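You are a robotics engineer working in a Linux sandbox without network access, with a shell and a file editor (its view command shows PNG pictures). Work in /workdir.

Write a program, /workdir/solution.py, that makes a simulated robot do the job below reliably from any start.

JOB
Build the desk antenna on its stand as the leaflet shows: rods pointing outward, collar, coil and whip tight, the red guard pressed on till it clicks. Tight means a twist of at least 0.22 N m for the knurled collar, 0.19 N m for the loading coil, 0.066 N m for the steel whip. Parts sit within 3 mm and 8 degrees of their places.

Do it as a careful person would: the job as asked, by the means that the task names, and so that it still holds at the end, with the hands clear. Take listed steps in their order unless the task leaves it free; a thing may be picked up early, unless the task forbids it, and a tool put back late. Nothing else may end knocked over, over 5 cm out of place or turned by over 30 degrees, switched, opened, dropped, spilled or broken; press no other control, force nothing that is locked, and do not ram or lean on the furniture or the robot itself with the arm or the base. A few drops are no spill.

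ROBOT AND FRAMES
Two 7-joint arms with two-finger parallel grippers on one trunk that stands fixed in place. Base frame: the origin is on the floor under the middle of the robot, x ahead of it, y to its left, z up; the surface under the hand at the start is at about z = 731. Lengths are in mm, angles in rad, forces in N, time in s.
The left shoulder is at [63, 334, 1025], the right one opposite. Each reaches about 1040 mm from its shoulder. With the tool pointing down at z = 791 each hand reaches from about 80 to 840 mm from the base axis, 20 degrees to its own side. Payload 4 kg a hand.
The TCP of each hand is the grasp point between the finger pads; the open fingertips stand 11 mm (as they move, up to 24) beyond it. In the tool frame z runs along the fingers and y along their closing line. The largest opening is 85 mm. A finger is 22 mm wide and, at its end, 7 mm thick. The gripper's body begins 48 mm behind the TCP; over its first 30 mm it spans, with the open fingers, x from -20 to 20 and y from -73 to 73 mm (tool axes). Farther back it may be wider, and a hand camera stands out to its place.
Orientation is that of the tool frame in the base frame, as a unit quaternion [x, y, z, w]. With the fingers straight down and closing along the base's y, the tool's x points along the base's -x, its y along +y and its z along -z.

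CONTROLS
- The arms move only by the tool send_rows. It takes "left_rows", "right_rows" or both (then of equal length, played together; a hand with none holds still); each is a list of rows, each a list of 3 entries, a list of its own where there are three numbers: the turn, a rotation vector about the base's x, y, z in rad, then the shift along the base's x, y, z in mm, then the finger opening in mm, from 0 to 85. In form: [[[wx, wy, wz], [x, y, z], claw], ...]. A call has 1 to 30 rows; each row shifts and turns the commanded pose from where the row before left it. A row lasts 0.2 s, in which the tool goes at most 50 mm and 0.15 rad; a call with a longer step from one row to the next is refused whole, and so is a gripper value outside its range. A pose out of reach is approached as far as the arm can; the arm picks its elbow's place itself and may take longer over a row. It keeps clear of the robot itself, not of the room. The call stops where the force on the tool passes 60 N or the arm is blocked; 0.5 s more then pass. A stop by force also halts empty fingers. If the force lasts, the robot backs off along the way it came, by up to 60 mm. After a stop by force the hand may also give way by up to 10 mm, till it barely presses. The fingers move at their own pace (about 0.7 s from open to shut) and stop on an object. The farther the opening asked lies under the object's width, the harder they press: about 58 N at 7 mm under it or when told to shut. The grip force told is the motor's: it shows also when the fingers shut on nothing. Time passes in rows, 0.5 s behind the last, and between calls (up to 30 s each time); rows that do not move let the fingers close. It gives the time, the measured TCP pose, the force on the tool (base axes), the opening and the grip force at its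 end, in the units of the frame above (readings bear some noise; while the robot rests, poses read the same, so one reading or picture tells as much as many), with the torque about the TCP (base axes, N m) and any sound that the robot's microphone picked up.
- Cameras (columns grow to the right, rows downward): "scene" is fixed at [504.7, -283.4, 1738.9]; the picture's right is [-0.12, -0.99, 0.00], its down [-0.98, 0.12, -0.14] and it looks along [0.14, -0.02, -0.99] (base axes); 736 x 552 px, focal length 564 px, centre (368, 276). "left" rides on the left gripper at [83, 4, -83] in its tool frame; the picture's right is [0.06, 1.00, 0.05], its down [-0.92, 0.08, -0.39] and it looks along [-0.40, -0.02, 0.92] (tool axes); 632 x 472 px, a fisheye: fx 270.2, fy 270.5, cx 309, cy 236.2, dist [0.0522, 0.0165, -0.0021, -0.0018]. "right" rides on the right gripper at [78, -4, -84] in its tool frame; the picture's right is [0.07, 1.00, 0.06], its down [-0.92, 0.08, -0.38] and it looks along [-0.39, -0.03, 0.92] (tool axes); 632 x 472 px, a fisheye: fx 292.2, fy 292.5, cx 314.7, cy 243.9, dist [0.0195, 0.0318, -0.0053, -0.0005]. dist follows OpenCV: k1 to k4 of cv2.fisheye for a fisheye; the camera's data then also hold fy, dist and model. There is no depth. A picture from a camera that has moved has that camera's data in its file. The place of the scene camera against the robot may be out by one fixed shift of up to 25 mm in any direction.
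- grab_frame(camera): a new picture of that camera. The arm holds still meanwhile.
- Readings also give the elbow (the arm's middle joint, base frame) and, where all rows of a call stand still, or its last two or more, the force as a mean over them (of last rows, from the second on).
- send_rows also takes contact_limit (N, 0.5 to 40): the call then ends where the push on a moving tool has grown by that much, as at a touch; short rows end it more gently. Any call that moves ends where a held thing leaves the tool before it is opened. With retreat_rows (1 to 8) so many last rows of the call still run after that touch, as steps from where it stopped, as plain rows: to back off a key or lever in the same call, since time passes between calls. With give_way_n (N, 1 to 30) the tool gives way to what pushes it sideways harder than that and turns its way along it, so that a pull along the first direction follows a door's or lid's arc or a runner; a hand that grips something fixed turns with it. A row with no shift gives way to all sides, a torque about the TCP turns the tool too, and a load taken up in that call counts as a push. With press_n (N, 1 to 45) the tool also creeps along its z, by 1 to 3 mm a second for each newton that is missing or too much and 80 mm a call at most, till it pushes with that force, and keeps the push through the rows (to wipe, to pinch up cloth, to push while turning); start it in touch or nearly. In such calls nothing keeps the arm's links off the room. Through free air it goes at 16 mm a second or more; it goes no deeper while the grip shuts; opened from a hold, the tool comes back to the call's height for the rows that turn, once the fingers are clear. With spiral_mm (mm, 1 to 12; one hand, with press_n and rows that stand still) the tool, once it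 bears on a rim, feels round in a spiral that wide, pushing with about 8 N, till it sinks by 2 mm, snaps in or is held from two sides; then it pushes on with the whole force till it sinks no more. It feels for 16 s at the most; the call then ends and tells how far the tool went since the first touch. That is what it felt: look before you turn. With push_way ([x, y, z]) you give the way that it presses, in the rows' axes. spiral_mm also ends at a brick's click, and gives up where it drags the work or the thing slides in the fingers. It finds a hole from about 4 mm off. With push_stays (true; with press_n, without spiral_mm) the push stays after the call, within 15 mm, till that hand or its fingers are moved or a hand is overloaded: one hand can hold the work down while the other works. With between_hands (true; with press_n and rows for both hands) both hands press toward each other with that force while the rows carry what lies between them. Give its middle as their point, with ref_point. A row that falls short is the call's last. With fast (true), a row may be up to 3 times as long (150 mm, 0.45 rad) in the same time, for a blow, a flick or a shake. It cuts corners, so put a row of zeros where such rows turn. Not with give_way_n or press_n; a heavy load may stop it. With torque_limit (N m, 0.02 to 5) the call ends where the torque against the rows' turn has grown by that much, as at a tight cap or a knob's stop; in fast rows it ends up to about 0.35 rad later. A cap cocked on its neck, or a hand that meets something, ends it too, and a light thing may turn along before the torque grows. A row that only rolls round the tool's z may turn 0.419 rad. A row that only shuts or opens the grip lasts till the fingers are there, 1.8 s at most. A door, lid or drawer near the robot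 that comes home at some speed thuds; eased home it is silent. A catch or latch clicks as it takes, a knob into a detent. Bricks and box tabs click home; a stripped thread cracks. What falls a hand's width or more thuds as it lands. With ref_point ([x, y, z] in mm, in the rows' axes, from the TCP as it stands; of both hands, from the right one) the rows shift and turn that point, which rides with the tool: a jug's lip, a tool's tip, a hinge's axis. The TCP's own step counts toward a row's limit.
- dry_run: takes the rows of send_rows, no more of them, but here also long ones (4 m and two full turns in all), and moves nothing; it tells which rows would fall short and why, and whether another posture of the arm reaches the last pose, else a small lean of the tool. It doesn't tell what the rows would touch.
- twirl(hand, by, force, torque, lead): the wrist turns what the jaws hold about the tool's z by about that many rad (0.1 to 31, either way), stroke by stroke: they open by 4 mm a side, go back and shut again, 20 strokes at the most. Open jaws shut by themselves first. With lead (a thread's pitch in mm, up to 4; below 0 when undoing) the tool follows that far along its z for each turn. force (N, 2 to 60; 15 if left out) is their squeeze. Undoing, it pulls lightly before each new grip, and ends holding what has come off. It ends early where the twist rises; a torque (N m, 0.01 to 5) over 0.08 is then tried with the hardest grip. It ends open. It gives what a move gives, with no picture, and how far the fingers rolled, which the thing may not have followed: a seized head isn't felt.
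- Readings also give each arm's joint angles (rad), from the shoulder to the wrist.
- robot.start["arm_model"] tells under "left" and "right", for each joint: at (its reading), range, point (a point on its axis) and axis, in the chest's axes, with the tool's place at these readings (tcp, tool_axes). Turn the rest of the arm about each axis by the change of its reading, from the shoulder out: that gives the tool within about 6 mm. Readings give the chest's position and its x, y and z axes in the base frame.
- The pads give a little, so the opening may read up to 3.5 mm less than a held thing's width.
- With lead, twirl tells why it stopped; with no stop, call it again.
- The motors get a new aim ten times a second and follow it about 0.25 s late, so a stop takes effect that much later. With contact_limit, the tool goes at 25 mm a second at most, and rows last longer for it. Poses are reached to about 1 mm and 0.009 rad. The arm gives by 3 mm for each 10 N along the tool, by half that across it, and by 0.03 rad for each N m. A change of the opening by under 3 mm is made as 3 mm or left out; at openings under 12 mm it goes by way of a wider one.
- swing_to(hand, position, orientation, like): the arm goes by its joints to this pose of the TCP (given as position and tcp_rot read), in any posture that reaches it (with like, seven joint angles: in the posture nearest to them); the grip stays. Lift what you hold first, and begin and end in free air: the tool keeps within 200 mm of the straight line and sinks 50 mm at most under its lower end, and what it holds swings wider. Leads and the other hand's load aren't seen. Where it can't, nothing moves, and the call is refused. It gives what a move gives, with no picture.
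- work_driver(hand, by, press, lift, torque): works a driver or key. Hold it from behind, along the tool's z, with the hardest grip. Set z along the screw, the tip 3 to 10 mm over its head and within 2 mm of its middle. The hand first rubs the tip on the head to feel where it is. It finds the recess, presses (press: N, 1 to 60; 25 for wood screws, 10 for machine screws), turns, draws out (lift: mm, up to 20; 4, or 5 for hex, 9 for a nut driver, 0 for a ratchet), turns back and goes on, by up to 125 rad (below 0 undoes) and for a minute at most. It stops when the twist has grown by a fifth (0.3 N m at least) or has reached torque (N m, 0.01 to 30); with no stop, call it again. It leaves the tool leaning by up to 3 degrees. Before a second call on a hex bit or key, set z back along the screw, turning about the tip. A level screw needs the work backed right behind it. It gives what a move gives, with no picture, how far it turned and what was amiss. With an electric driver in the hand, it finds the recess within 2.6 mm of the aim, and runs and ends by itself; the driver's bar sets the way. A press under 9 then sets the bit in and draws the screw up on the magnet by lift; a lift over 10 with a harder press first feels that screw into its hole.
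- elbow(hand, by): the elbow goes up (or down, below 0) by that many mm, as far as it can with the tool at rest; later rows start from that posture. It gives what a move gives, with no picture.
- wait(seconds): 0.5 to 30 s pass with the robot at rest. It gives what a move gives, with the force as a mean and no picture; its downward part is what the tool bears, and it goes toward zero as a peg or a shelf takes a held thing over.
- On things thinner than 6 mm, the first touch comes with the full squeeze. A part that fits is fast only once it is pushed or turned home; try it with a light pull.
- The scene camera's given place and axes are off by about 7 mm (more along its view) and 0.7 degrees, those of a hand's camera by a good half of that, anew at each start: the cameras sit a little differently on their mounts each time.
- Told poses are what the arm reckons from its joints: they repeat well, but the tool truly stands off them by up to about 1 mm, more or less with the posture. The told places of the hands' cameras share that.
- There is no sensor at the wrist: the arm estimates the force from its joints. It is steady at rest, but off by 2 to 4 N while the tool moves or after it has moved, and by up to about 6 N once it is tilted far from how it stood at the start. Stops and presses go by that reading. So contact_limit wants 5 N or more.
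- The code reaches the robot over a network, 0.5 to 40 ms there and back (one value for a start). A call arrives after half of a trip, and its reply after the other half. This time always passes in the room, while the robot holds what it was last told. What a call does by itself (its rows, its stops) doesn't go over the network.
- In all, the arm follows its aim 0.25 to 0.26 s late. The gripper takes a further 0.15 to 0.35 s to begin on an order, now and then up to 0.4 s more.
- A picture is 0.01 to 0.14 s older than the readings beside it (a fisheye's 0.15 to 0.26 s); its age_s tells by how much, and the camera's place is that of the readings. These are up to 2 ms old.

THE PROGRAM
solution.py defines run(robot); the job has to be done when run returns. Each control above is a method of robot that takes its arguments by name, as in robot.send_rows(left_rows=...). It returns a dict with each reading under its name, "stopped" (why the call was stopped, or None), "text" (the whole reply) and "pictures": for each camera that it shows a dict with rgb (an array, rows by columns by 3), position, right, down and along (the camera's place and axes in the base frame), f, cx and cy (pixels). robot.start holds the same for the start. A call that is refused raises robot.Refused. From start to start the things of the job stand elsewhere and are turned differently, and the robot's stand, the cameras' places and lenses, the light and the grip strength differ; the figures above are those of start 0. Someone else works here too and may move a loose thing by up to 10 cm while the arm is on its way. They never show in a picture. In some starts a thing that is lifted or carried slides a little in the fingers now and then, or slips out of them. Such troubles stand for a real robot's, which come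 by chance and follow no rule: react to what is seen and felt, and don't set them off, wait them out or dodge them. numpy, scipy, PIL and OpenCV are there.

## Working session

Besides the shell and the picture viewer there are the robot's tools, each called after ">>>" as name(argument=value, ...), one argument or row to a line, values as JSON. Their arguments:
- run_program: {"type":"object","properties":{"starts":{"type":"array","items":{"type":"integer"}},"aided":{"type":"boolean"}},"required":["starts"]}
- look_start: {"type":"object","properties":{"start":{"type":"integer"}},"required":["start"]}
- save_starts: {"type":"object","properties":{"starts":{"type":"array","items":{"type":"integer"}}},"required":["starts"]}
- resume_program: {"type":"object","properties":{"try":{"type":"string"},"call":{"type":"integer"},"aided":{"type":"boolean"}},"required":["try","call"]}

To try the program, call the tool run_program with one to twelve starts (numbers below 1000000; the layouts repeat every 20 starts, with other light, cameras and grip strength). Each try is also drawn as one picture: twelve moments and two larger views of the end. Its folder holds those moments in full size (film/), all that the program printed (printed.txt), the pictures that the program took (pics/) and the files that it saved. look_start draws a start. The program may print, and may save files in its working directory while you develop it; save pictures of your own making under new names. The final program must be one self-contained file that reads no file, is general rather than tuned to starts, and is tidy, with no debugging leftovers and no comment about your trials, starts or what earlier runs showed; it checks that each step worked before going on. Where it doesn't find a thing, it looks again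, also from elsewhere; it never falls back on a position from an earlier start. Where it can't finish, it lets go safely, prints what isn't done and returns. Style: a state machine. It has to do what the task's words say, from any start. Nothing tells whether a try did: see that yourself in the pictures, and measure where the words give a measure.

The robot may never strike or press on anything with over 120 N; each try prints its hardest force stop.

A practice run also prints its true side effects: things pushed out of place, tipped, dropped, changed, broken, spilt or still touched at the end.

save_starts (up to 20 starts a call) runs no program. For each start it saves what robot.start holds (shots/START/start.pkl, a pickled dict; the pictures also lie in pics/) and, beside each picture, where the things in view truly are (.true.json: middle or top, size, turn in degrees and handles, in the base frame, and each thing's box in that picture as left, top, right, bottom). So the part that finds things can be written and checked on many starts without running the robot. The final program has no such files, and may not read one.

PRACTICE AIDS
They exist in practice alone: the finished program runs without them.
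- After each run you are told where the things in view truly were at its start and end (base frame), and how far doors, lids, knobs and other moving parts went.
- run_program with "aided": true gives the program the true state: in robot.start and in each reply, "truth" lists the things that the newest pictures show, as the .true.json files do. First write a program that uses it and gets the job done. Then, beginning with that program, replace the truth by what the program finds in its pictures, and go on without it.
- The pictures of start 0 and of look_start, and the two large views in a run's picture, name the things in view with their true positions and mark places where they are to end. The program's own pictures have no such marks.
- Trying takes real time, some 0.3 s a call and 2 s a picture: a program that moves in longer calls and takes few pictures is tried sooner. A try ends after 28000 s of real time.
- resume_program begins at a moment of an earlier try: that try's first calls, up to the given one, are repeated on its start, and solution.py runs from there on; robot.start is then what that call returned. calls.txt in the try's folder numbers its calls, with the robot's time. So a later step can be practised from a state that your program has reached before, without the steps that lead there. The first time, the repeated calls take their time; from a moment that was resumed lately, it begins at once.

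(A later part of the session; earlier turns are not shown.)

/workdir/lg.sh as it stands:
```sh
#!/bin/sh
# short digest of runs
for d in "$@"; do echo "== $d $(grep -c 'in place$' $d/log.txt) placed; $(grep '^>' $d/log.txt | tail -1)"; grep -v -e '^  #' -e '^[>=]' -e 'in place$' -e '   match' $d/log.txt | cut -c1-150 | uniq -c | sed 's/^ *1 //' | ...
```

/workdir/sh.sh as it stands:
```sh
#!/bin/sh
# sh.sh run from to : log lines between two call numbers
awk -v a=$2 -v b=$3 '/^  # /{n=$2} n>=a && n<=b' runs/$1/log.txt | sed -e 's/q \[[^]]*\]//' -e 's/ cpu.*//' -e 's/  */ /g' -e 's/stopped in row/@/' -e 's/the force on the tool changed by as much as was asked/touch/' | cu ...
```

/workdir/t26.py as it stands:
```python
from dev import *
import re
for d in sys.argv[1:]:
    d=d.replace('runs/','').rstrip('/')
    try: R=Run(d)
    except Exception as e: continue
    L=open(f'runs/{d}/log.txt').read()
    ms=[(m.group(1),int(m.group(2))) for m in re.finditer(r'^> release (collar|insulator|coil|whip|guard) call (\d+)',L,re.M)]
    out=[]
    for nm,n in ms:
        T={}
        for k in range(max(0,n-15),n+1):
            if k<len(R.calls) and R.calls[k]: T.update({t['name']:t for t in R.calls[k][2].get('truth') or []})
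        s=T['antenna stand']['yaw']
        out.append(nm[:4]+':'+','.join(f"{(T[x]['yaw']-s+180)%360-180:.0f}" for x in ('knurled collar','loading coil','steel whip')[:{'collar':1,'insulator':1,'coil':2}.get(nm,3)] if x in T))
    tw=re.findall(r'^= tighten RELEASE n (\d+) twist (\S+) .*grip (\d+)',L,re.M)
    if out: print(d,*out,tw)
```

>>> run_program(
  starts=[14,18,3,4,7,9,15,16,17,19],
  aided=true,
)

```text
start 14: the program ran to its end; ended at 1587 s after 680 calls; force stops 0; side effects: none; picture: runs/027_start14/film.png
truly, at the start (base frame, mm): antenna stand middle [656.0, -274.0, 804.0], turned -96.0 degrees; copper sleeve middle [819.0, -246.0, 751.0], turned -143.0 degrees; cross hub middle [448.0, -236.0, 735.0], turned -63.0 degrees; radial rod middle [728.0, -690.0, 739.0], turned 25.0 degrees; radial rod middle [718.0, -499.0, 739.0], turned -6.0 degrees; radial rod middle [551.0, -388.0, 739.0], turned -105.0 degrees; radial rod middle [421.0, -589.0, 739.0], turned 121.0 degrees; clamp disc middle [709.0, -61.0, 733.0], turned 72.0 degrees; insulator middle [650.0, -415.0, 735.0], turned -78.0 degrees; knurled collar middle [609.0, -95.0, 733.0], turned 65.0 degrees; loading coil middle [604.0, -169.0, 739.0], turned 2.0 degrees; steel whip middle [834.0, -574.0, 777.0], turned 88.0 degrees; tip guard middle [565.0, -8.0, 733.0], turned 49.0 degrees; radial holder middle [561.0, -569.0, 735.0], turned -115.0 degrees; training pack middle [679.0, 90.0, 768.0], turned -107.0 degrees; power supply middle [551.0, 245.0, 742.0], turned -52.0 degrees
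truly, at the end (base frame, mm): antenna stand middle [656.0, -273.0, 804.0], turned -95.0 degrees; copper sleeve middle [656.0, -273.0, 773.0], turned -168.0 degrees; cross hub middle [657.0, -272.0, 809.0], turned -5.0 degrees; radial rod middle [728.0, -691.0, 739.0], turned 25.0 degrees; radial rod middle [724.0, -456.0, 739.0], turned -10.0 degrees; radial rod middle [554.0, -387.0, 739.0], turned -105.0 degrees; radial rod middle [423.0, -592.0, 739.0], turned 120.0 degrees; clamp disc middle [709.0, -61.0, 733.0], turned 72.0 degrees; insulator middle [650.0, -415.0, 735.0], turned -78.0 degrees; knurled collar middle [609.0, -95.0, 733.0], turned 65.0 degrees; loading coil middle [604.0, -169.0, 739.0], turned 2.0 degrees; steel whip middle [834.0, -574.0, 777.0], turned 88.0 degrees; tip guard middle [565.0, -8.0, 733.0], turned 49.0 degrees; radial holder middle [561.0, -569.0, 735.0], turned -115.0 degrees; power supply middle [551.0, 245.0, 742.0], turned -52.0 degrees; cooling fan middle [657.0, 247.0, 745.0], turned -54.0 degrees
Stopped: the part does not go down into its place. Not done: rod, rod, rod, rod, disc, collar, insulator, coil, whip, guard

start 18: the program ran to its end; ended at 1427 s after 949 calls; force stops 0; side effects: none; picture: runs/027_start18/film.png
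truly, at the start (base frame, mm): antenna stand middle [733.0, -341.0, 828.0], turned -115.0 degrees; copper sleeve middle [443.0, -452.0, 772.0], turned 43.0 degrees; cross hub middle [455.0, -361.0, 754.0], turned 156.0 degrees; radial rod middle [528.0, -705.0, 758.0], turned 179.0 degrees; radial rod middle [577.0, -448.0, 758.0], turned 42.0 degrees; radial rod middle [731.0, -558.0, 758.0], turned 176.0 degrees; radial rod middle [554.0, -563.0, 759.0], turned 51.0 degrees; clamp disc middle [781.0, -189.0, 752.0], turned 141.0 degrees; insulator middle [571.0, -354.0, 754.0], turned -87.0 degrees; knurled collar middle [652.0, -596.0, 752.0], turned 145.0 degrees; loading coil middle [503.0, -65.0, 758.0], turned -154.0 degrees; steel whip middle [728.0, -656.0, 799.0], turned -121.0 degrees; tip guard middle [592.0, -246.0, 752.0], turned -99.0 degrees; radial holder middle [550.0, -578.0, 754.0], turned -56.0 degrees; training pack middle [646.0, -9.0, 791.0], turned -121.0 degrees; power supply middle [577.0, 133.0, 763.0], turned -127.0 degrees
truly, at the end (base frame, mm): antenna stand middle [731.0, -335.0, 828.0], turned -115.0 degrees; copper sleeve middle [732.0, -335.0, 794.0], turned -162.0 degrees; cross hub middle [731.0, -336.0, 833.0], turned 65.0 degrees; radial rod middle [702.0, -399.0, 841.0], turned -115.0 degrees; radial rod middle [668.0, -307.0, 841.0], turned 155.0 degrees; radial rod middle [794.0, -365.0, 841.0], turned -25.0 degrees; radial rod middle [760.0, -273.0, 841.0], turned 65.0 degrees; clamp disc middle [731.0, -336.0, 862.0], turned -155.0 degrees; insulator middle [732.0, -335.0, 893.0], turned -176.0 degrees; knurled collar middle [731.0, -335.0, 876.0], turned 78.0 degrees; loading coil middle [731.0, -335.0, 928.0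], turned -92.0 degrees; steel whip middle [731.0, -335.0, 995.0], turned 20.0 degrees; tip guard middle [731.0, -335.0, 1041.0], turned 109.0 degrees; radial holder middle [550.0, -578.0, 754.0], turned -56.0 degrees; whip holder middle [728.0, -656.0, 754.0], turned -123.0 degrees; leaflet middle [911.0, -555.0, 871.0], turned -99.0 degrees
The antenna is built.

start 3: the program ran to its end; ended at 1326 s after 900 calls; force stops 0; side effects: none; picture: runs/027_start3/film.png
truly, at the start (base frame, mm): antenna stand middle [658.0, -255.0, 820.0], turned -179.0 degrees; copper sleeve middle [690.0, -416.0, 768.0], turned -163.0 degrees; cross hub middle [446.0, -309.0, 752.0], turned 127.0 degrees; radial rod middle [510.0, -131.0, 756.0], turned -176.0 degrees; radial rod middle [747.0, -631.0, 756.0], turned 160.0 degrees; radial rod middle [591.0, -644.0, 756.0], turned -73.0 degrees; radial rod middle [799.0, -368.0, 756.0], turned 8.0 degrees; clamp disc middle [368.0, -67.0, 750.0], turned 147.0 degrees; insulator middle [737.0, 71.0, 752.0], turned 84.0 degrees; knurled collar middle [685.0, -2.0, 750.0], turned 169.0 degrees; loading coil middle [777.0, -152.0, 756.0], turned -171.0 degrees; steel whip middle [768.0, -568.0, 793.0], turned -152.0 degrees; tip guard middle [506.0, -244.0, 750.0], turned 168.0 degrees; radial holder middle [595.0, -478.0, 752.0], turned 85.0 degrees; training pack middle [556.0, 120.0, 786.0], turned -72.0 degrees; training pack middle [600.0, 134.0, 786.0], turned -72.0 degrees
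truly, at the end (base frame, mm): antenna stand middle [657.0, -254.0, 820.0], turned -178.0 degrees; copper sleeve middle [658.0, -253.0, 789.0], turned -11.0 degrees; cross hub middle [658.0, -254.0, 824.0], turned 91.0 degrees; radial rod middle [594.0, -255.0, 832.0], turned -179.0 degrees; radial rod middle [658.0, -318.0, 832.0], turned -90.0 degrees; radial rod middle [657.0, -190.0, 832.0], turned 91.0 degrees; radial rod middle [721.0, -254.0, 832.0], turned 0.0 degrees; clamp disc middle [657.0, -255.0, 851.0], turned -18.0 degrees; insulator middle [657.0, -254.0, 880.0], turned 93.0 degrees; knurled collar middle [657.0, -254.0, 864.0], turned -29.0 degrees; loading coil middle [657.0, -254.0, 913.0], turned 59.0 degrees; steel whip middle [657.0, -254.0, 974.0], turned 89.0 degrees; tip guard middle [657.0, -254.0, 1017.0], turned -82.0 degrees; radial holder middle [595.0, -478.0, 752.0], turned 85.0 degrees; power supply middle [461.0, 247.0, 760.0], turned -89.0 degrees; circuit card middle [695.0, 431.0, 769.0], turned -78.0 degrees
The antenna is built.

start 4: the program ran to its end; ended at 1367 s after 990 calls; force stops 0; side effects: none; picture: runs/027_start4/film.png
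truly, at the start (base frame, mm): antenna stand middle [740.0, -297.0, 811.0], turned 104.0 degrees; copper sleeve middle [641.0, -141.0, 756.0], turned 176.0 degrees; cross hub middle [485.0, -155.0, 738.0], turned -79.0 degrees; radial rod middle [589.0, -301.0, 742.0], turned 107.0 degrees; radial rod middle [702.0, -219.0, 742.0], turned -168.0 degrees; radial rod middle [399.0, -432.0, 742.0], turned -154.0 degrees; radial rod middle [467.0, -331.0, 742.0], turned 106.0 degrees; clamp disc middle [759.0, -83.0, 736.0], turned -117.0 degrees; insulator middle [852.0, -408.0, 738.0], turned -72.0 degrees; knurled collar middle [550.0, -182.0, 736.0], turned -36.0 degrees; loading coil middle [645.0, 36.0, 742.0], turned 161.0 degrees; steel whip middle [707.0, -605.0, 782.0], turned -87.0 degrees; tip guard middle [762.0, -443.0, 736.0], turned 123.0 degrees; training pack middle [560.0, 118.0, 774.0], turned -73.0 degrees; radial holder middle [659.0, -491.0, 739.0], turned -123.0 degrees; training pack middle [607.0, 131.0, 774.0], turned -73.0 degrees
truly, at the end (base frame, mm): antenna stand middle [735.0, -296.0, 811.0], turned 103.0 degrees; copper sleeve middle [736.0, -295.0, 778.0], turned 158.0 degrees; cross hub middle [735.0, -296.0, 816.0], turned -78.0 degrees; radial rod middle [720.0, -229.0, 824.0], turned 102.0 degrees; radial rod middle [669.0, -310.0, 824.0], turned -168.0 degrees; radial rod middle [749.0, -363.0, 824.0], turned -78.0 degrees; radial rod middle [802.0, -282.0, 824.0], turned 12.0 degrees; clamp disc middle [735.0, -296.0, 844.0], turned -59.0 degrees; insulator middle [734.0, -296.0, 875.0], turned 98.0 degrees; knurled collar middle [735.0, -296.0, 858.0], turned -49.0 degrees; loading coil middle [735.0, -295.0, 910.0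], turned 93.0 degrees; steel whip middle [735.0, -295.0, 975.0], turned 106.0 degrees; tip guard middle [735.0, -295.0, 1021.0], turned -108.0 degrees; radial holder middle [659.0, -491.0, 739.0], turned -123.0 degrees; whip holder middle [707.0, -605.0, 738.0], turned -86.0 degrees; power supply middle [522.0, 263.0, 746.0], turned -58.0 degrees
The antenna is built.

start 7: the program ran to its end; ended at 1395 s after 991 calls; force stops 0; side effects: none; picture: runs/027_start7/film.png
truly, at the start (base frame, mm): antenna stand middle [734.0, -236.0, 820.0], turned -104.0 degrees; copper sleeve middle [714.0, -86.0, 769.0], turned 165.0 degrees; cross hub middle [819.0, -83.0, 753.0], turned -13.0 degrees; radial rod middle [592.0, -143.0, 757.0], turned 6.0 degrees; radial rod middle [596.0, -232.0, 757.0], turned -147.0 degrees; radial rod middle [513.0, -545.0, 757.0], turned -176.0 degrees; radial rod middle [700.0, -512.0, 757.0], turned -70.0 degrees; clamp disc middle [566.0, -338.0, 751.0], turned 36.0 degrees; insulator middle [786.0, -340.0, 753.0], turned 133.0 degrees; knurled collar middle [555.0, -104.0, 751.0], turned -44.0 degrees; loading coil middle [490.0, -80.0, 757.0], turned -85.0 degrees; steel whip middle [790.0, -542.0, 794.0], turned 62.0 degrees; tip guard middle [388.0, -359.0, 751.0], turned 13.0 degrees; training pack middle [651.0, 56.0, 787.0], turned -42.0 degrees; training pack middle [681.0, 89.0, 787.0], turned -42.0 degrees; training pack middle [711.0, 123.0, 787.0], turned -42.0 degrees
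truly, at the end (base frame, mm): antenna stand middle [728.0, -233.0, 820.0], turned -107.0 degrees; copper sleeve middle [729.0, -233.0, 790.0], turned 133.0 degrees; cross hub middle [728.0, -233.0, 825.0], turned 70.0 degrees; radial rod middle [787.0, -256.0, 832.0], turned -22.0 degrees; radial rod middle [752.0, -175.0, 832.0], turned 67.0 degrees; radial rod middle [670.0, -211.0, 832.0], turned 158.0 degrees; radial rod middle [705.0, -292.0, 832.0], turned -112.0 degrees; clamp disc middle [728.0, -234.0, 851.0], turned -35.0 degrees; insulator middle [728.0, -234.0, 879.0], turned -18.0 degrees; knurled collar middle [728.0, -233.0, 864.0], turned -22.0 degrees; loading coil middle [728.0, -233.0, 911.0], turned 131.0 degrees; steel whip middle [728.0, -233.0, 971.0], turned -117.0 degrees; tip guard middle [728.0, -233.0, 1013.0], turned 128.0 degrees; radial holder middle [635.0, -496.0, 754.0], turned -67.0 degrees; power supply middle [534.0, 299.0, 761.0], turned -51.0 degrees; whip holder middle [790.0, -542.0, 753.0], turned -58.0 degrees
The antenna is built.

start 9: the program ran to its end; ended at 1636 s after 1066 calls; force stops 0; side effects: none; picture: runs/027_start9/film.png
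truly, at the start (base frame, mm): antenna stand middle [463.0, -427.0, 814.0], turned -161.0 degrees; copper sleeve middle [629.0, -102.0, 762.0], turned -27.0 degrees; cross hub middle [479.0, -183.0, 746.0], turned 53.0 degrees; radial rod middle [335.0, -585.0, 749.0], turned -146.0 degrees; radial rod middle [673.0, -303.0, 749.0], turned 5.0 degrees; radial rod middle [696.0, -709.0, 749.0], turned -63.0 degrees; radial rod middle [452.0, -582.0, 749.0], turned -84.0 degrees; clamp disc middle [601.0, -544.0, 744.0], turned -56.0 degrees; insulator middle [631.0, -373.0, 746.0], turned 112.0 degrees; knurled collar middle [674.0, -172.0, 744.0], turned -179.0 degrees; loading coil middle [701.0, -522.0, 749.0], turned 93.0 degrees; steel whip middle [596.0, -677.0, 787.0], turned 74.0 degrees; tip guard middle [597.0, -243.0, 744.0], turned -90.0 degrees; power supply middle [596.0, 102.0, 753.0], turned -124.0 degrees; radial holder middle [524.0, -653.0, 746.0], turned -107.0 degrees; training pack middle [706.0, -39.0, 777.0], turned -92.0 degrees
truly, at the end (base frame, mm): antenna stand middle [461.0, -423.0, 814.0], turned -159.0 degrees; copper sleeve middle [461.0, -422.0, 783.0], turned 74.0 degrees; cross hub middle [461.0, -422.0, 818.0], turned 20.0 degrees; radial rod middle [483.0, -482.0, 826.0], turned -70.0 degrees; radial rod middle [440.0, -362.0, 826.0], turned 110.0 degrees; radial rod middle [400.0, -444.0, 826.0], turned -160.0 degrees; radial rod middle [522.0, -401.0, 826.0], turned 18.0 degrees; clamp disc middle [461.0, -422.0, 845.0], turned 111.0 degrees; insulator middle [461.0, -422.0, 874.0], turned -176.0 degrees; knurled collar middle [461.0, -423.0, 858.0], turned -141.0 degrees; loading coil middle [461.0, -423.0, 907.0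], turned 167.0 degrees; steel whip middle [461.0, -423.0, 968.0], turned 161.0 degrees; tip guard middle [516.0, -364.0, 744.0], turned -63.0 degrees; radial holder middle [524.0, -653.0, 746.0], turned -107.0 degrees; whip holder middle [596.0, -677.0, 746.0], turned -92.0 degrees
Stopped: no way to take hold of the guard. Not done: guard

start 15: the program ran to its end; ended at 1521 s after 1077 calls; force stops 0; side effects: none; picture: runs/027_start15/film.png
truly, at the start (base frame, mm): antenna stand middle [676.0, -398.0, 823.0], turned -87.0 degrees; copper sleeve middle [695.0, -274.0, 767.0], turned 162.0 degrees; cross hub middle [606.0, -185.0, 749.0], turned 121.0 degrees; radial rod middle [373.0, -367.0, 754.0], turned 156.0 degrees; radial rod middle [570.0, -421.0, 754.0], turned -96.0 degrees; radial rod middle [765.0, -553.0, 754.0], turned 22.0 degrees; radial rod middle [575.0, -506.0, 754.0], turned -172.0 degrees; clamp disc middle [837.0, -408.0, 747.0], turned -91.0 degrees; insulator middle [707.0, -125.0, 749.0], turned 3.0 degrees; knurled collar middle [781.0, -336.0, 747.0], turned -2.0 degrees; loading coil middle [708.0, -222.0, 754.0], turned -143.0 degrees; steel whip middle [783.0, -723.0, 794.0], turned 99.0 degrees; tip guard middle [493.0, -533.0, 747.0], turned -53.0 degrees; power supply middle [533.0, 159.0, 757.0], turned -118.0 degrees; capacitor middle [637.0, 80.0, 757.0], turned -46.0 degrees; radial holder middle [582.0, -652.0, 750.0], turned -67.0 degrees
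truly, at the end (base frame, mm): antenna stand middle [674.0, -394.0, 823.0], turned -89.0 degrees; copper sleeve middle [675.0, -393.0, 790.0], turned -77.0 degrees; cross hub middle [674.0, -393.0, 828.0], turned -91.0 degrees; radial rod middle [672.0, -462.0, 836.0], turned -91.0 degrees; radial rod middle [742.0, -395.0, 836.0], turned -1.0 degrees; radial rod middle [605.0, -392.0, 836.0], turned 179.0 degrees; radial rod middle [675.0, -324.0, 836.0], turned 89.0 degrees; clamp disc middle [675.0, -393.0, 856.0], turned -160.0 degrees; insulator middle [674.0, -394.0, 887.0], turned -153.0 degrees; knurled collar middle [674.0, -394.0, 871.0], turned -69.0 degrees; loading coil middle [674.0, -394.0, 923.0], turned 70.0 degrees; steel whip middle [674.0, -394.0, 989.0], turned 180.0 degrees; tip guard middle [674.0, -394.0, 1035.0], turned -123.0 degrees; radial holder middle [582.0, -652.0, 750.0], turned -67.0 degrees; power supply middle [533.0, 159.0, 757.0], turned -118.0 degrees; whip holder middle [783.0, -723.0, 749.0], turned -111.0 degrees
The antenna is built.

start 16: the program ran to its end; ended at 1585 s after 1106 calls; force stops 0; side effects: none; picture: runs/027_start16/film.png
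truly, at the start (base frame, mm): antenna stand middle [616.0, -303.0, 831.0], turned 175.0 degrees; copper sleeve middle [398.0, -403.0, 772.0], turned -170.0 degrees; cross hub middle [434.0, -70.0, 754.0], turned 170.0 degrees; radial rod middle [596.0, -434.0, 758.0], turned 16.0 degrees; radial rod middle [361.0, -459.0, 758.0], turned -179.0 degrees; radial rod middle [594.0, -763.0, 758.0], turned -70.0 degrees; radial rod middle [688.0, -536.0, 758.0], turned 170.0 degrees; clamp disc middle [656.0, -63.0, 752.0], turned 69.0 degrees; insulator middle [652.0, -179.0, 754.0], turned 95.0 degrees; knurled collar middle [479.0, -172.0, 752.0], turned 142.0 degrees; loading coil middle [745.0, -332.0, 758.0], turned 117.0 degrees; steel whip middle [576.0, -634.0, 800.0], turned 104.0 degrees; tip guard middle [421.0, -309.0, 752.0], turned -109.0 degrees; training pack middle [597.0, 41.0, 787.0], turned -97.0 degrees; radial holder middle [487.0, -539.0, 755.0], turned -84.0 degrees; training pack middle [642.0, 36.0, 787.0], turned -97.0 degrees
truly, at the end (base frame, mm): antenna stand middle [619.0, -300.0, 831.0], turned 174.0 degrees; copper sleeve middle [620.0, -300.0, 796.0], turned 5.0 degrees; cross hub middle [619.0, -300.0, 835.0], turned 174.0 degrees; radial rod middle [691.0, -307.0, 844.0], turned -5.0 degrees; radial rod middle [612.0, -372.0, 844.0], turned -96.0 degrees; radial rod middle [627.0, -229.0, 844.0], turned 84.0 degrees; radial rod middle [548.0, -293.0, 844.0], turned 174.0 degrees; clamp disc middle [619.0, -300.0, 865.0], turned 20.0 degrees; insulator middle [620.0, -300.0, 897.0], turned 74.0 degrees; knurled collar middle [619.0, -300.0, 880.0], turned -3.0 degrees; loading coil middle [619.0, -300.0, 934.0], turned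 2.0 degrees; steel whip middle [619.0, -300.0, 1002.0], turned 85.0 degrees; tip guard middle [619.0, -300.0, 1051.0], turned 104.0 degrees; radial holder middle [487.0, -539.0, 755.0], turned -84.0 degrees; whip holder middle [575.0, -634.0, 754.0], turned -118.0 degrees; power supply middle [552.0, 204.0, 761.0], turned -43.0 degrees
The antenna is built.

start 17: the program ran to its end; ended at 1242 s after 844 calls; force stops 0; side effects: none; picture: runs/027_start17/film.png
truly, at the start (base frame, mm): antenna stand middle [667.0, -349.0, 822.0], turned 146.0 degrees; copper sleeve middle [530.0, -193.0, 768.0], turned 116.0 degrees; cross hub middle [529.0, -350.0, 752.0], turned -88.0 degrees; radial rod middle [336.0, -323.0, 755.0], turned 160.0 degrees; radial rod middle [436.0, -401.0, 755.0], turned -77.0 degrees; radial rod middle [575.0, -499.0, 755.0], turned 107.0 degrees; radial rod middle [336.0, -625.0, 755.0], turned -132.0 degrees; clamp disc middle [505.0, -112.0, 750.0], turned -38.0 degrees; insulator middle [663.0, -117.0, 752.0], turned -66.0 degrees; knurled collar middle [794.0, -132.0, 750.0], turned 62.0 degrees; loading coil middle [715.0, -198.0, 755.0], turned -177.0 degrees; steel whip middle [594.0, -650.0, 794.0], turned -129.0 degrees; tip guard middle [697.0, -580.0, 750.0], turned 51.0 degrees; training pack middle [587.0, -33.0, 788.0], turned -32.0 degrees; training pack middle [613.0, 8.0, 788.0], turned -32.0 degrees; radial holder middle [530.0, -589.0, 752.0], turned -159.0 degrees
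truly, at the end (base frame, mm): antenna stand middle [661.0, -344.0, 822.0], turned 146.0 degrees; copper sleeve middle [661.0, -343.0, 790.0], turned -69.0 degrees; cross hub middle [661.0, -344.0, 826.0], turned -125.0 degrees; radial rod middle [714.0, -382.0, 834.0], turned -36.0 degrees; radial rod middle [698.0, -290.0, 834.0], turned 55.0 degrees; radial rod middle [623.0, -397.0, 834.0], turned -125.0 degrees; radial rod middle [607.0, -306.0, 834.0], turned 144.0 degrees; clamp disc middle [661.0, -343.0, 853.0], turned -120.0 degrees; insulator middle [661.0, -343.0, 882.0], turned -45.0 degrees; knurled collar middle [661.0, -344.0, 867.0], turned -157.0 degrees; loading coil middle [661.0, -344.0, 916.0], turned 112.0 degrees; steel whip middle [661.0, -344.0, 979.0], turned -91.0 degrees; tip guard middle [661.0, -343.0, 1023.0], turned 130.0 degrees; radial holder middle [530.0, -589.0, 752.0], turned -159.0 degrees; whip holder middle [594.0, -650.0, 752.0], turned -95.0 degrees; power supply middle [467.0, 222.0, 759.0], turned -63.0 degrees
The antenna is built.

start 19: the program ran to its end; ended at 1183 s after 728 calls; force stops 0; side effects: none; picture: runs/027_start19/film.png
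truly, at the start (base frame, mm): antenna stand middle [701.0, -430.0, 819.0], turned -148.0 degrees; copper sleeve middle [445.0, -571.0, 765.0], turned 126.0 degrees; cross hub middle [473.0, -150.0, 747.0], turned 110.0 degrees; radial rod middle [392.0, -384.0, 751.0], turned -170.0 degrees; radial rod middle [704.0, -225.0, 751.0], turned 72.0 degrees; radial rod middle [587.0, -815.0, 751.0], turned -121.0 degrees; radial rod middle [535.0, -460.0, 751.0], turned 40.0 degrees; clamp disc middle [585.0, -197.0, 745.0], turned -162.0 degrees; insulator middle [600.0, -353.0, 747.0], turned 128.0 degrees; knurled collar middle [807.0, -208.0, 745.0], turned 84.0 degrees; loading coil middle [861.0, -167.0, 751.0], turned 52.0 degrees; steel whip middle [624.0, -585.0, 791.0], turned -87.0 degrees; tip guard middle [632.0, -717.0, 745.0], turned -66.0 degrees; training pack middle [615.0, -1.0, 780.0], turned -111.0 degrees; training pack middle [657.0, -17.0, 780.0], turned -111.0 degrees; training pack middle [699.0, -32.0, 780.0], turned -111.0 degrees
truly, at the end (base frame, mm): antenna stand middle [694.0, -427.0, 819.0], turned -148.0 degrees; copper sleeve middle [693.0, -426.0, 787.0], turned -67.0 degrees; cross hub middle [693.0, -427.0, 824.0], turned -59.0 degrees; radial rod middle [726.0, -485.0, 832.0], turned -61.0 degrees; radial rod middle [660.0, -369.0, 832.0], turned 120.0 degrees; radial rod middle [751.0, -393.0, 832.0], turned 30.0 degrees; radial rod middle [635.0, -461.0, 832.0], turned -150.0 degrees; clamp disc middle [693.0, -426.0, 852.0], turned -179.0 degrees; insulator middle [693.0, -426.0, 882.0], turned 75.0 degrees; knurled collar middle [694.0, -427.0, 866.0], turned 175.0 degrees; loading coil middle [694.0, -427.0, 916.0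], turned 121.0 degrees; steel whip middle [694.0, -426.0, 980.0], turned -151.0 degrees; tip guard middle [694.0, -426.0, 1026.0], turned -121.0 degrees; radial holder middle [545.0, -641.0, 748.0], turned -86.0 degrees; whip holder middle [624.0, -585.0, 747.0], turned -72.0 degrees
The antenna is built.
```

```bash
cd /workdir; sed -i "s/-e '   match'/-e '   match' -e '^! SLID'/" lg.sh; N=14 ./lg.sh runs/027*; python3 t26.py runs/027*
```

```text
== runs/027_start14 2 placed; > withdraw rod call 677 cpu 147 wall 1714
hub, pick: the part slipped out of the fingers
hub, carry: the part slipped out of the fingers
hub, pick: the hub is no longer where it was
hub, set_down: the part slipped out of the fingers
hub, pick: the hub is no longer where it was
      3 rod, insert: the part does not go down into its place
      2 rod, carry: the part slipped out of the fingers
      6 rod, insert: the part does not go down into its place
rod, set_down: the part slipped out of the fingers
Stopped: the part does not go down into its place. Not done: rod, rod, rod, rod, disc, collar, insulator, coil, whip, guard
== runs/027_start15 12 placed; > withdraw guard call 1075 cpu 150 wall 2379
guard, pick: no free way for the arm
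The antenna is built.
== runs/027_start16 12 placed; > withdraw guard call 1104 cpu 129 wall 2757
The antenna is built.
== runs/027_start17 12 placed; > withdraw guard call 842 cpu 66 wall 2031
The antenna is built.
== runs/027_start18 12 placed; > withdraw guard call 947 cpu 105 wall 2302
collar, carry: the part slipped out of the fingers
! UNFLIP right 533 [-0.014, 0.548, -0.045, 1.227, 2.234, -1.644, -1.276]
! -> [0.384, 0.002, 0.62, 1.787, 2.679, -0.449, -2.587]
! UNFLIP right 549 [0.801, 0.524, 0.77, 0.955, 2.602, -1.745, -1.789]
! -> [-0.386, 0.021, -0.166, 1.77, -0.421, 0.435, 0.517]
The antenna is built.
== runs/027_start19 12 placed; > withdraw guard call 726 cpu 103 wall 1960
The antenna is built.
== runs/027_start3 12 placed; > withdraw guard call 898 cpu 89 wall 1971
sleeve, choose: the coil is no longer where it was
coil, set_down: the part slipped out of the fingers
      2 guard, pick: the guard is no longer where it was
The antenna is built.
== runs/027_start4 12 placed; > withdraw guard call 988 cpu 136 wall 2218
      2 guard, carry: no free way for the arm
The antenna is built.
== runs/027_start7 12 placed; > withdraw guard call 989 cpu 126 wall 2760
collar, pick: the collar is no longer where it was
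The antenna is built.
== runs/027_start9 11 placed; > withdraw guard call 1064 cpu 170 wall 2395
sleeve, pick: the part slipped out of the fingers
collar, carry: the part slipped out of the fingers
guard, pick: the guard is no longer where it was
     10 guard, choose: no way to take hold of the guard
Stopped: no way to take hold of the guard. Not done: guard
027_start15 coll:22 insu:22 coil:20,165 whip:20,159,-92 guar:20,159,-92 [('3', '0.44', '44'), ('3', '0.43', '44'), ('3', '0.31', '43')]
027_start16 coll:-176 insu:-176 coil:-177,-168 whip:-177,-173,-89 guar:-177,-173,-89 [('6', '0.39', '48'), ('2', '0.49', '48'), ('5', '0.23', '48')]
027_start17 coll:61 insu:61 coil:58,-32 whip:56,-34,123 guar:57,-34,123 [('2', '0.50', '88'), ('3', '0.45', '88'), ('2', '0.40', '88')]
027_start18 coll:-164 insu:-164 coil:-167,26 whip:-167,23,135 guar:-167,23,135 [('4', '0.40', '54'), ('3', '0.48', '55'), ('7', '0.22', '55')]
027_start19 coll:-32 insu:-32 coil:-35,-83 whip:-37,-91,-3 guar:-37,-91,-3 [('2', '0.54', '87'), ('2', '0.58', '86'), ('1', '0.54', '87')]
027_start3 coll:154 insu:154 coil:152,-115 whip:149,-123,-93 guar:149,-123,-93 [('2', '0.58', '30'), ('3', '0.44', '30'), ('9', '0.20', '30')]
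027_start4 coll:-150 insu:-150 coil:-150,5 whip:-152,-10,3 guar:-152,-10,3 [('2', '0.56', '84'), ('2', '0.47', '89'), ('2', '0.43', '89')]
027_start7 coll:76 insu:76 coil:76,-122 whip:84,-123,-10 guar:84,-123,-10 [('7', '0.36', '37'), ('6', '0.40', '37'), ('11', '0.19', '37')]
027_start9 coll:23 insu:23 coil:20,-28 whip:18,-34,-40 [('5', '0.38', '34'), ('5', '0.41', '32'), ('11', '0.18', '32')]
```

```bash
cd /workdir && grep -v '^  #' runs/027_start14/log.txt | awk '/> pick hub/{f=1} f' | cut -c1-170 | head -52
```

```text
> pick hub call 80 cpu 45 wall 254
   match pick hub 0.6
hub, pick: the part slipped out of the fingers
> recover hub call 92 cpu 45 wall 263
! SLID hub call 93 [ 0.2  0.9 25.3] t0
= lower above 19.0 [ 448.  -236.2  745.8]
> search hub call 95 cpu 45 wall 265
= settle_pose hub 0.42 [ 442.  -240.1  726.8] [ 0. -0. 10.]
= examine True
= search [ 442.  -240.1  726.8] up [ 0. -0. 10.] hub[-1.  -0.1  0.5] y-66 t0
> choose hub call 113 cpu 51 wall 292
= choose hub [ 442.  -240.1  726.8] mount=True cost 1.6 lean 30>30 open+16
> pick hub call 113 cpu 51 wall 293
   match pick hub 0.6
> carry hub call 122 cpu 52 wall 301
! SLID hub call 124 [ -84.    28.1 -189. ] t179
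hub, carry: the part slipped out of the fingers
> recover hub call 124 cpu 52 wall 303
> set_down hub call 124 cpu 52 wall 303
! SLID hub call 126 [ 45.2 -45.3 140.8] t180
= update_hold [0.  0.2 0.2] hub[ 51.9 -23.   31. ] y155 t180
! SLID hub call 128 [-0.6  0.1  8.4] t180
! SLID hub call 129 [ 0.4  0.  19.6] t180
= lower above 2.5 [ 442.1 -240.1  729.3]
= lower above 2.5 [ 442.  -240.1  729.3]
> choose hub call 132 cpu 52 wall 309
= choose hub [ 442.  -240.1  726.8] mount=True cost 1.6 lean 30>30 open+16
> pick hub call 132 cpu 52 wall 309
   match pick hub 0.0
hub, pick: the hub is no longer where it was
> recover hub call 135 cpu 52 wall 312
> search hub call 137 cpu 52 wall 313
   match look_alike hub 0.0
= settle_pose hub 0.48 [ 380.9 -215.1  744.2] [  0.   0. -10.]
   match look_alike hub 0.0
= examine True
= search [ 380.9 -215.1  744.2] up [  0.   0. -10.] 
> choose hub call 154 cpu 61 wall 340
= choose hub [ 380.9 -215.1  744.2] mount=False cost 6.8 lean 15>15 open+16
> pick hub call 154 cpu 66 wall 346
   match pick hub 0.58
> set_down hub call 163 cpu 66 wall 356
= update_hold [ 0.2  0.  -0. ] hub[ 0.  -0.7 -0.2] y180 t180
= lower above -0.3 [ 436.5 -164.2  743.9]
> choose hub call 170 cpu 67 wall 363
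= choose hub [ 436.5 -164.2  744.2] mount=False cost 9.9 lean 60>30 open+16
> pick hub call 170 cpu 71 wall 368
   match pick hub 0.55
> set_down hub call 180 cpu 71 wall 378
! SLID hub call 182 [  9.3  28.9 -51.7] t0
hub, set_down: the part slipped out of the fingers
> recover hub call 182 cpu 71 wall 381
```

```bash
cd /workdir && grep -v '^  #' runs/027_start14/log.txt | awk '/> recover hub call 182/{f=1} f' | grep -v -e SLID -e look_alike| cut -c1-150 | sed 's/ cpu.*//' | head -60 | tail -46; W=200 ./sh.sh 027_start14 92 93;  W=200 ./sh.sh 027_start14 124 124
```

```text
> choose hub call 215
= choose hub [ 447.4 -120.6  744.2] mount=False cost 23.1 lean 30>60 open+16
> pick hub call 215
   match pick hub 0.57
> set_down hub call 226
= update_hold [-0.8  0.  -0.6] hub[ 0.6 -0.2  1.3] y30 t90
= lower above 0.6 [ 452.7 -128.2  758.3]
> choose hub call 234
= choose hub [ 452.7 -128.2  757.7] mount=True cost 3.9 lean 45>45 open+16
> pick hub call 234
   match pick hub 0.31
> carry hub call 242
= update_hold [-0.1  0.  -0.1] hub[ 0.1 -0.2 -0.8] y-5 t180
= locate_stand True [ 655.5 -275.4  726.8] stan[-0.5 -1.4  0.6] y-96 t0 
> insert hub call 252
= lower above -0.7 [ 655.6 -275.   799.4]
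> release hub call 254
= release stan[-0.5 -1.4  0.6] y-96 t0 slee[-0.5 -0.4  0.1] y-169 t0
> check hub call 256
= locate_stand True [ 655.4 -275.2  726.8] stan[-0.6 -1.2  0.6] y-96 t0 
hub: in place
> choose rod call 257
= choose rod [ 562.4 -346.   726.8] mount=True cost 4.3 lean 10>10 open+16
> pick rod call 257
   match pick rod 0.58
> carry rod call 268
= update_hold [0.3 0.  0.2] rod[-0.2  0.6  0.5] y-96 t0
= locate_stand True [ 654.7 -274.   726.8] stan[-1.3  0.   0.6] y-96 t0 hub [ 654.7 -274.   800. ] -95.2 hub[-1.3  1.  -0.3] y-5 t180
> insert rod call 274
= lower above 14.3 [ 652.6 -295.1  818.2]
= lower above 14.3 [ 652.9 -295.1  818.2]
= update_hold [0.3 0.  0.2] rod[0.  0.1 0.8] y-95 t1
= lower above 14.0 [ 650.5 -292.8  817.9]
= update_hold [0.3 0.  0.2] rod[0.2 0.4 0.5] y-96 t1
= lower above 14.2 [ 650.  -290.1  818.1]
= update_hold [0.3 0.  0.2] rod[-0.3  0.1  0.6] y-96 t0
= lower above 14.1 [ 653.3 -286.1  818. ]
= update_hold [0.3 0.  0.2] rod[-0.1  0.1  0.2] y-96 t0
rod, insert: the part does not go down into its place
> recover rod call 287
> set_down rod call 288
= update_hold [0.3 0.  0.2] rod[ 0.1  0.2 -0.2] y-105 t1
= lower above -0.3 [ 562.2 -345.9  726.5]
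> choose rod call 296
= choose rod [ 562.2 -345.9  726.8] mount=True cost 4.3 lean 10>10 open+16
> pick rod call 296
 # 92 161.6 4 [ 449.3 -238.6 795.3] F [ 0.5 -1.3 0.8] T -0.11 w 51.1 0 @ 4 : the held thing left the tool | z726 y-66 t0
hub, pick: the part slipped out of the fingers
> recover hub call 92
 # 93 163.6 14 contact=7 [ 449.1 -238.5 770. ] F [-0.8 -0.4 1.3] T -0.02 w 0.0 50 @ 7 : touch | z726 y-66 t0
! SLID hub call 93 [ 0.2 0.9 25.3] t0
= lower above 19.0 [ 448. -236.2 745.8]
 # 124 212.6 30 [ 471.5 -246.2 940. ] F [ 0.6 -0.9 0.1] T -0.26 w 44.8 1 @ 9 : the held thing left the tool {'heard': 'thud'} | z727 y155 t179
! SLID hub call 124 [ -84. 28.1 -189. ] t179
hub, carry: the part slipped out of the fingers
> recover hub call 124
> set_down hub call 124
```

```bash
cd /workdir && grep -H '^= search' runs/02[3-7]*/log.txt | cut -c6-140 | sed 's/.log.txt:= search//' | grep -v ' rod\['; cat fin.py | head -20
```

```text
023_start1 [  548.  -1064.4   750.2] up [10. -0. -0.] whip[-0.9 -0.9  0.2] y-104 t90
023_start1 [  574.4 -1069.1   750.2] up [10.  0. -0.] whip[-0.7 -0.5  0.2] y-94 t90
023_start1 [  548.1 -1026.1   750.2] up [10.  0. -0.] whip[-1.  -1.   0.2] y-94 t90
023_start1 [ 575.4 -599.9  750.2] up [10.  0. -0.] whip[-0.4 -0.5  0.2] y171 t90
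023_start11 [ 678.5 -482.5  765.9] up [ 0.  0. 10.] slee[-0.5 -0.5  1.5] y59 t0
023_start18 [ 780.8 -189.3  752.7] up [ -0.1   0.1 -10. ] disc[-0.1 -0.3 -6.5] y141 t0
023_start18 [ 780.8 -189.3  752.8] up [ -0.1  -0.  -10. ] disc[-0.2 -0.3 -6.4] y141 t0
023_start18 [ 780.7 -189.4  752.9] up [ -0.   0. -10.] disc[-0.3 -0.4 -6.3] y141 t0
023_start18 [ 780.7 -189.2  752.6] up [  0.   -0.1 -10. ] disc[-0.3 -0.3 -6.6] y141 t0
023_start18 [ 780.8 -189.3  752.9] up [ -0.1  -0.  -10. ] disc[-0.2 -0.4 -6.3] y141 t0
023_start18 [ 780.8 -189.3  753. ] up [ -0.   0. -10.] disc[-0.2 -0.3 -6.2] y141 t0
023_start18 [ 780.7 -189.4  752.8] up [ -0.1   0.1 -10. ] disc[-0.3 -0.3 -6.4] y141 t0
023_start18 [ 780.7 -189.3  752.7] up [ -0.   -0.1 -10. ] disc[-0.3 -0.4 -6.5] y141 t0
023_start18 [ 780.6 -189.4  752.6] up [ -0.1  -0.  -10. ] disc[-0.3 -0.4 -6.6] y141 t0
023_start18 [ 780.6 -189.5  753. ] up [ -0.  -0. -10.] disc[-0.4 -0.5 -6.2] y141 t0
023_start2 [ 467.2 -207.4  742.2] up [10. -0. -0.] coil[-0.7  0.1  0.2] y50 t90
023_start2 [ 467.  -207.1  742.2] up [10.  0.  0.] coil[-0.7  0.2  0.2] y50 t90
023_start2 [ 467.2 -207.4  742.2] up [10. -0. -0.] coil[-0.7  0.   0.2] y50 t90
023_start2 [ 467.3 -207.1  742.2] up [10. -0. -0.] coil[-0.6  0.3  0.2] y50 t90
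023_start2 [ 467.4 -207.3  742.2] up [10. -0.  0.] coil[-0.6  0.2  0.2] y50 t90
023_start2 [ 467.  -207.5  742.2] up [10.  0. -0.] coil[-0.8 -0.1  0.2] y50 t90
023_start2 [ 467.1 -207.2  742.2] up [10. -0. -0.] coil[-0.8  0.2  0.2] y50 t90
023_start2 [ 467.2 -207.4  742.2] up [10. -0. -0.] coil[-0.6 -0.   0.2] y50 t90
023_start2 [ 467.  -207.2  742.2] up [10. -0. -0.] coil[-0.8  0.1  0.2] y50 t90
023_start2 [ 467.2 -207.5  742.2] up [10. -0. -0.] coil[-0.6 -0.1  0.2] y50 t90
023_start5 [ 535.5 -156.4  752.6] up [10. -0. -0.] coil[-0.1  0.1  0.6] y79 t90
023_start6 [ 451.7 -426.6  748.2] up [10.  0. -0.] guar[-0.2 -0.5 -0.8] y-29 t87
023_start8 [ 625.6 -401.7  742.4] up [ 0. -0. 10.] slee[-0.4  0.3  0.3] y-51 t0
023_start8 [ 494.4 -426.8  754.3] up [10. -0. -0.] coil[-0.2  0.   0.3] y94 t90
023_start8 [ 688.4 -728.4  749.1] up [ 0. -0. 10.] whip[-0.6  0.6  0.4] y-61 t0
026_start0 [ 516.  -194.4  731.2] up [-0. -0. 10.] hub[-1.  -0.4 -0.4] y-70 t0
026_start11 [ 609.4 -280.8  740.8] up [-0. -0. 10.] disc[-0.6  0.2  0.3] y-74 t0
026_start13 [ 800.8 -381.7  750.1] up [10. -0. -0.] coil[ 0.7 -0.8  0.1] y150 t90
026_start18 [ 445.2 -450.8  760.4] up [10. -0. -0.] slee[ 0.8  0.9 -0.6] y71 t90
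026_start18 [ 426.9 -565.   760.4] up [10.  0.  0.] slee[ 0.1  0.8 -0.6] y90 t90
026_start18 [ 471.2 -347.5  744.4] up [-0.  0. 10.] hub[ 0.2  0.5 -0.3] y156 t0
026_start8 [ 661.7 -344.6  742.5] up [ 0. -0. 10.] slee[-0.3  0.4  0.4] y-41 t0
027_start14 [ 442.  -240.1  726.8] up [ 0. -0. 10.] hub[-1.  -0.1  0.5] y-66 t0
027_start14 [ 380.9 -215.1  744.2] up [  0.   0. -10.] 
027_start14 [ 447.4 -120.6  744.2] up [ -0.  -0. -10.] hub[-0.6  0.4  0.5] y132 t0
027_start15 [ 488.2 -525.2  747.3] up [10.  0.  0.] guar[0.6 0.4 0.3] y-53 t90
027_start18 [ 672.9 -540.5  744.8] up [-0. -0. 10.] coll[-0.1 -0.5  0. ] y-126 t0
027_start3 [ 830.9 -214.4  755.4] up [10. -0. -0.] coil[ 0.3 -0.1 -0.6] y-141 t90
027_start3 [539.6 -39.4 743.1] up [ 0. -0. 10.] coil[0.6 0.6 0.3] y-19 t0
027_start3 [ 498.2 -241.9  749.7] up [10.  0.  0.] guar[ 0.6  0.4 -0.3] y168 t90
027_start3 [ 498.4 -241.5  749.7] up [10. -0.  0.] guar[ 0.8  0.7 -0.3] y168 t90
027_start7 [633.6 -65.8 745.1] up [ 0. -0. 10.] coll[-0.4  0.2  0.7] y73 t0
027_start9 [ 627.9 -102.1  737.2] up [ 0.  0. 10.] slee[-0.1 -0.1 -0.1] y-28 t0
027_start9 [ 595.2 -242.7  737.2] up [ 0. -0. 10.] 
027_start9 [ 524.1 -361.3  743.8] up [10. -0.  0.] guar[ 0.1 -0.2 -0.2] y-63 t87
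027_start9 [ 524.1 -361.3  743.8] up [10. -0.  0.] guar[ 0.  -0.2 -0.2] y-63 t87
027_start9 [ 524.3 -361.1  743.8] up [10. -0.  0.] guar[ 0.3 -0.1 -0.2] y-63 t87
027_start9 [ 524.1 -361.1  743.8] up [10. -0.  0.] guar[ 0.1 -0.1 -0.2] y-63 t87
027_start9 [ 524.2 -361.1  743.8] up [10. -0.  0.] guar[ 0.2 -0.1 -0.2] y-63 t87
027_start9 [ 524.4 -361.2  743.8] up [10. -0.  0.] guar[ 0.3 -0.1 -0.2] y-63 t87
027_start9 [ 524.3 -361.4  743.8] up [10. -0.  0.] guar[ 0.2 -0.3 -0.2] y-63 t87
027_start9 [ 524.3 -361.1  743.8] up [10.  0.  0.] guar[ 0.3 -0.1 -0.2] y-63 t87
027_start9 [ 524.3 -361.2  743.8] up [10.  0.  0.] guar[ 0.3 -0.2 -0.2] y-63 t87
027_start9 [ 524.2 -361.3  743.8] up [10. -0.  0.] guar[ 0.1 -0.3 -0.2] y-63 t87
from dev import *
for d in sys.argv[1:]:
    R=Run(d.replace('runs/','').rstrip('/')); last={}
    for c in R.calls:
        if c:
            for t in c[2].get('truth') or []:
                if t['name'] in NAMES: last[t['name']]=t
    st=last['antenna stand']; Z=st['foot_top_z'][0]; s=st['size'][2]/162
    print(d,Z,round(s,3),' '.join(f"{NAMES[k].name[:4]} {(t['foot_top_z'][0]-Z)/s:.1f}-{(t['foot_top_z'][1]-Z)/s:.1f}" for k,t in last.items()))
print(last['steel whip'])
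```

```bash
cd /workdir && sed -n '/^class View/,/^def fit_together/p' src/d_sight.py | sed -n '/def edges/,$p' | head -90
```

```text
    def edges(self, thing):
        """A thing's visible edges: points in the room, their pixels, and the normals there."""
        points, along = thing.kind.shape.edges(self.eye(thing))
        points = thing.pose(points * self.bench.scale)
        pixels = self.project(points)
        tangents = self.project(points + 0.1 * along @ thing.pose.R.T) - pixels
        keep = sample(self.clear, pixels) > 0
        return points[keep], pixels[keep], unit(tangents[keep])[:, ::-1] * [1, -1]

    def contrast(self, pixels, normals, offsets):
        """The strength of the picture's edges across the normals, at offsets along them."""
        spots = pixels[:, None] + normals[:, None] * offsets[:, None]
        across, beside = 0.6 * normals[:, None], normals[:, None, ::-1] * [1, -1]
        ahead = sum(sample(self.rgb, spots + across + k * beside) for k in (-1, 0, 1)) / 3
        behind = sum(sample(self.rgb, spots - across + k * beside) for k in (-1, 0, 1)) / 3
        return np.linalg.norm(ahead - behind, axis=-1)

    def nearest_edges(self, pixels, normals, reach):
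        """Offsets along the normals to the picture's edges, and how much each counts."""
        offsets = np.arange(-math.ceil(2 * reach) - 1, math.ceil(2 * reach) + 2) / 2
        strength = self.contrast(pixels, normals, offsets)
        before, here, after = strength[:, :-2], strength[:, 1:-1], strength[:, 2:]
        merit = (here >= before) * (here > after) * here ** 0.7 * np.exp(-(offsets[1:-1] / reach) ** 2)
        best = np.arange(len(pixels)), merit.argmax(1)
        a, b, c = before[best], here[best], after[best]
        offset = offsets[1:-1][best[1]] + np.clip(0.25 * (c - a) / (2 * b - a - c + 1e-6), -0.5, 0.5)
        return offset, (merit[best] > 0) * b ** 2 / (b ** 2 + 25 ** 2)

    @cached_property
    def grain(self):
        return grain_of(self.rgb)

    @cached_property
    def bare(self):
        """1 where the picture shows the bare table: the wide, smooth, grey area."""
        shade = np.log(cv2.GaussianBlur(self.rgb, (0, 0), 1.0) + 12)
        slope = np.sqrt(sum((cv2.Sobel(shade, cv2.CV_32F, i, 1 - i, scale=1 / 8) ** 2).mean(2) for i in (0, 1)))
        plain = (np.ptp(shade, axis=2) < 0.14) & (self.rgb.max(2) > 0.55 * TABLE_GREY) & (self.clear > 0)
        smooth = cv2.erode((plain & (slope < 0.022)).astype(np.uint8), np.ones((5, 5), np.uint8))
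        count, labels = cv2.connectedComponents(smooth, connectivity=4)
        pixels = np.argwhere(smooth[::4, ::4]) * 4
        x, y, _ = self.on_level(pixels[:, ::-1], self.bench.table).T
        areas = 16 * np.bincount(labels[tuple(pixels[within_bench(x, y)].T)], minlength=count)
        return cv2.dilate((areas > 9000)[labels].astype(np.uint8), np.ones((5, 5), np.uint8))

    def agreement(self, thing, shifts=np.zeros((1, 2)), share=0.6):
        """How well the picture shows the thing, for each shift in pixels; None if less than a share of it is in view."""
        shape, eye = thing.kind.shape, self.eye(thing)
        if sample(self.clear, self.project(thing.pose(shape.skin[::9] * self.bench.scale))).mean() < share:
            return None
        _, pixels, normals = self.edges(thing)
        if len(pixels) < 8:
            return None
        doubled = np.stack([normals[:, 0] ** 2 - normals[:, 1] ** 2, 2 * normals[:, 0] * normals[:, 1]], 1)
        score = np.maximum((sample(self.grain, pixels + shifts[:, None]) * doubled).sum(2).mean(1), 0)
        points, colours = shape.faces(eye)
        pixels = self.project(thing.pose(points * self.bench.scale))
        clear = sample(self.clear, pixels) > 0
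        for colour in set(colours[clear]):
            chosen = clear & (colours == colour)
            seen = sample(self.rgb, pixels[chosen] + shifts[:, None])
            score *= (likeness(colour, seen).mean(1) + 0.02) ** (0.7 * chosen.sum() / clear.sum())
        return score


def ramp(value, zero, one):
    return np.clip((value - zero) / (one - zero), 0, 1)


HUES = {'yellow': (78, 25), 'copper': (45, 30), 'wound': (36, 40), 'red': (8, 45), 'blue': (-140, 50)}


def likeness(colour, rgb):
    """How far balanced pixels are of a named colour, from 0 to 1."""
    red, green, blue = np.moveaxis(np.log(rgb + 12), -1, 0)
    chroma, value = np.hypot(red - green, green - blue), rgb.max(-1) / TABLE_GREY
    if colour in HUES:
        hue, spread = HUES[colour]
        off = wrap(np.arctan2(green - blue, red - green) - hue * DEG) / (spread * DEG)
        return ramp(chroma, 0.15, 0.45) * np.exp(-off ** 4)
    shade = {'black': ramp(value, 0.75, 0.5), 'grey': ramp(value, 0.25, 0.45) * ramp(value, 1.05, 0.8),
             'pale': ramp(value, 0.4, 1.0), 'steel': ramp(red - blue + ramp(value, 1.2, 3), 0.02, 0.08) * ramp(value, 0.3, 0.55)}
    return ramp(chroma, 0.4, 0.2) * shade[colour]


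# ---------------------------------------------------------------- fitting models to pictures

ON_TABLE = np.eye(6)[[0, 1, 5]]     # freedoms as rows of shift and turn
UPRIGHT = np.eye(6)[[0, 1, 2, 5]]
ANYHOW = np.eye(6)
```

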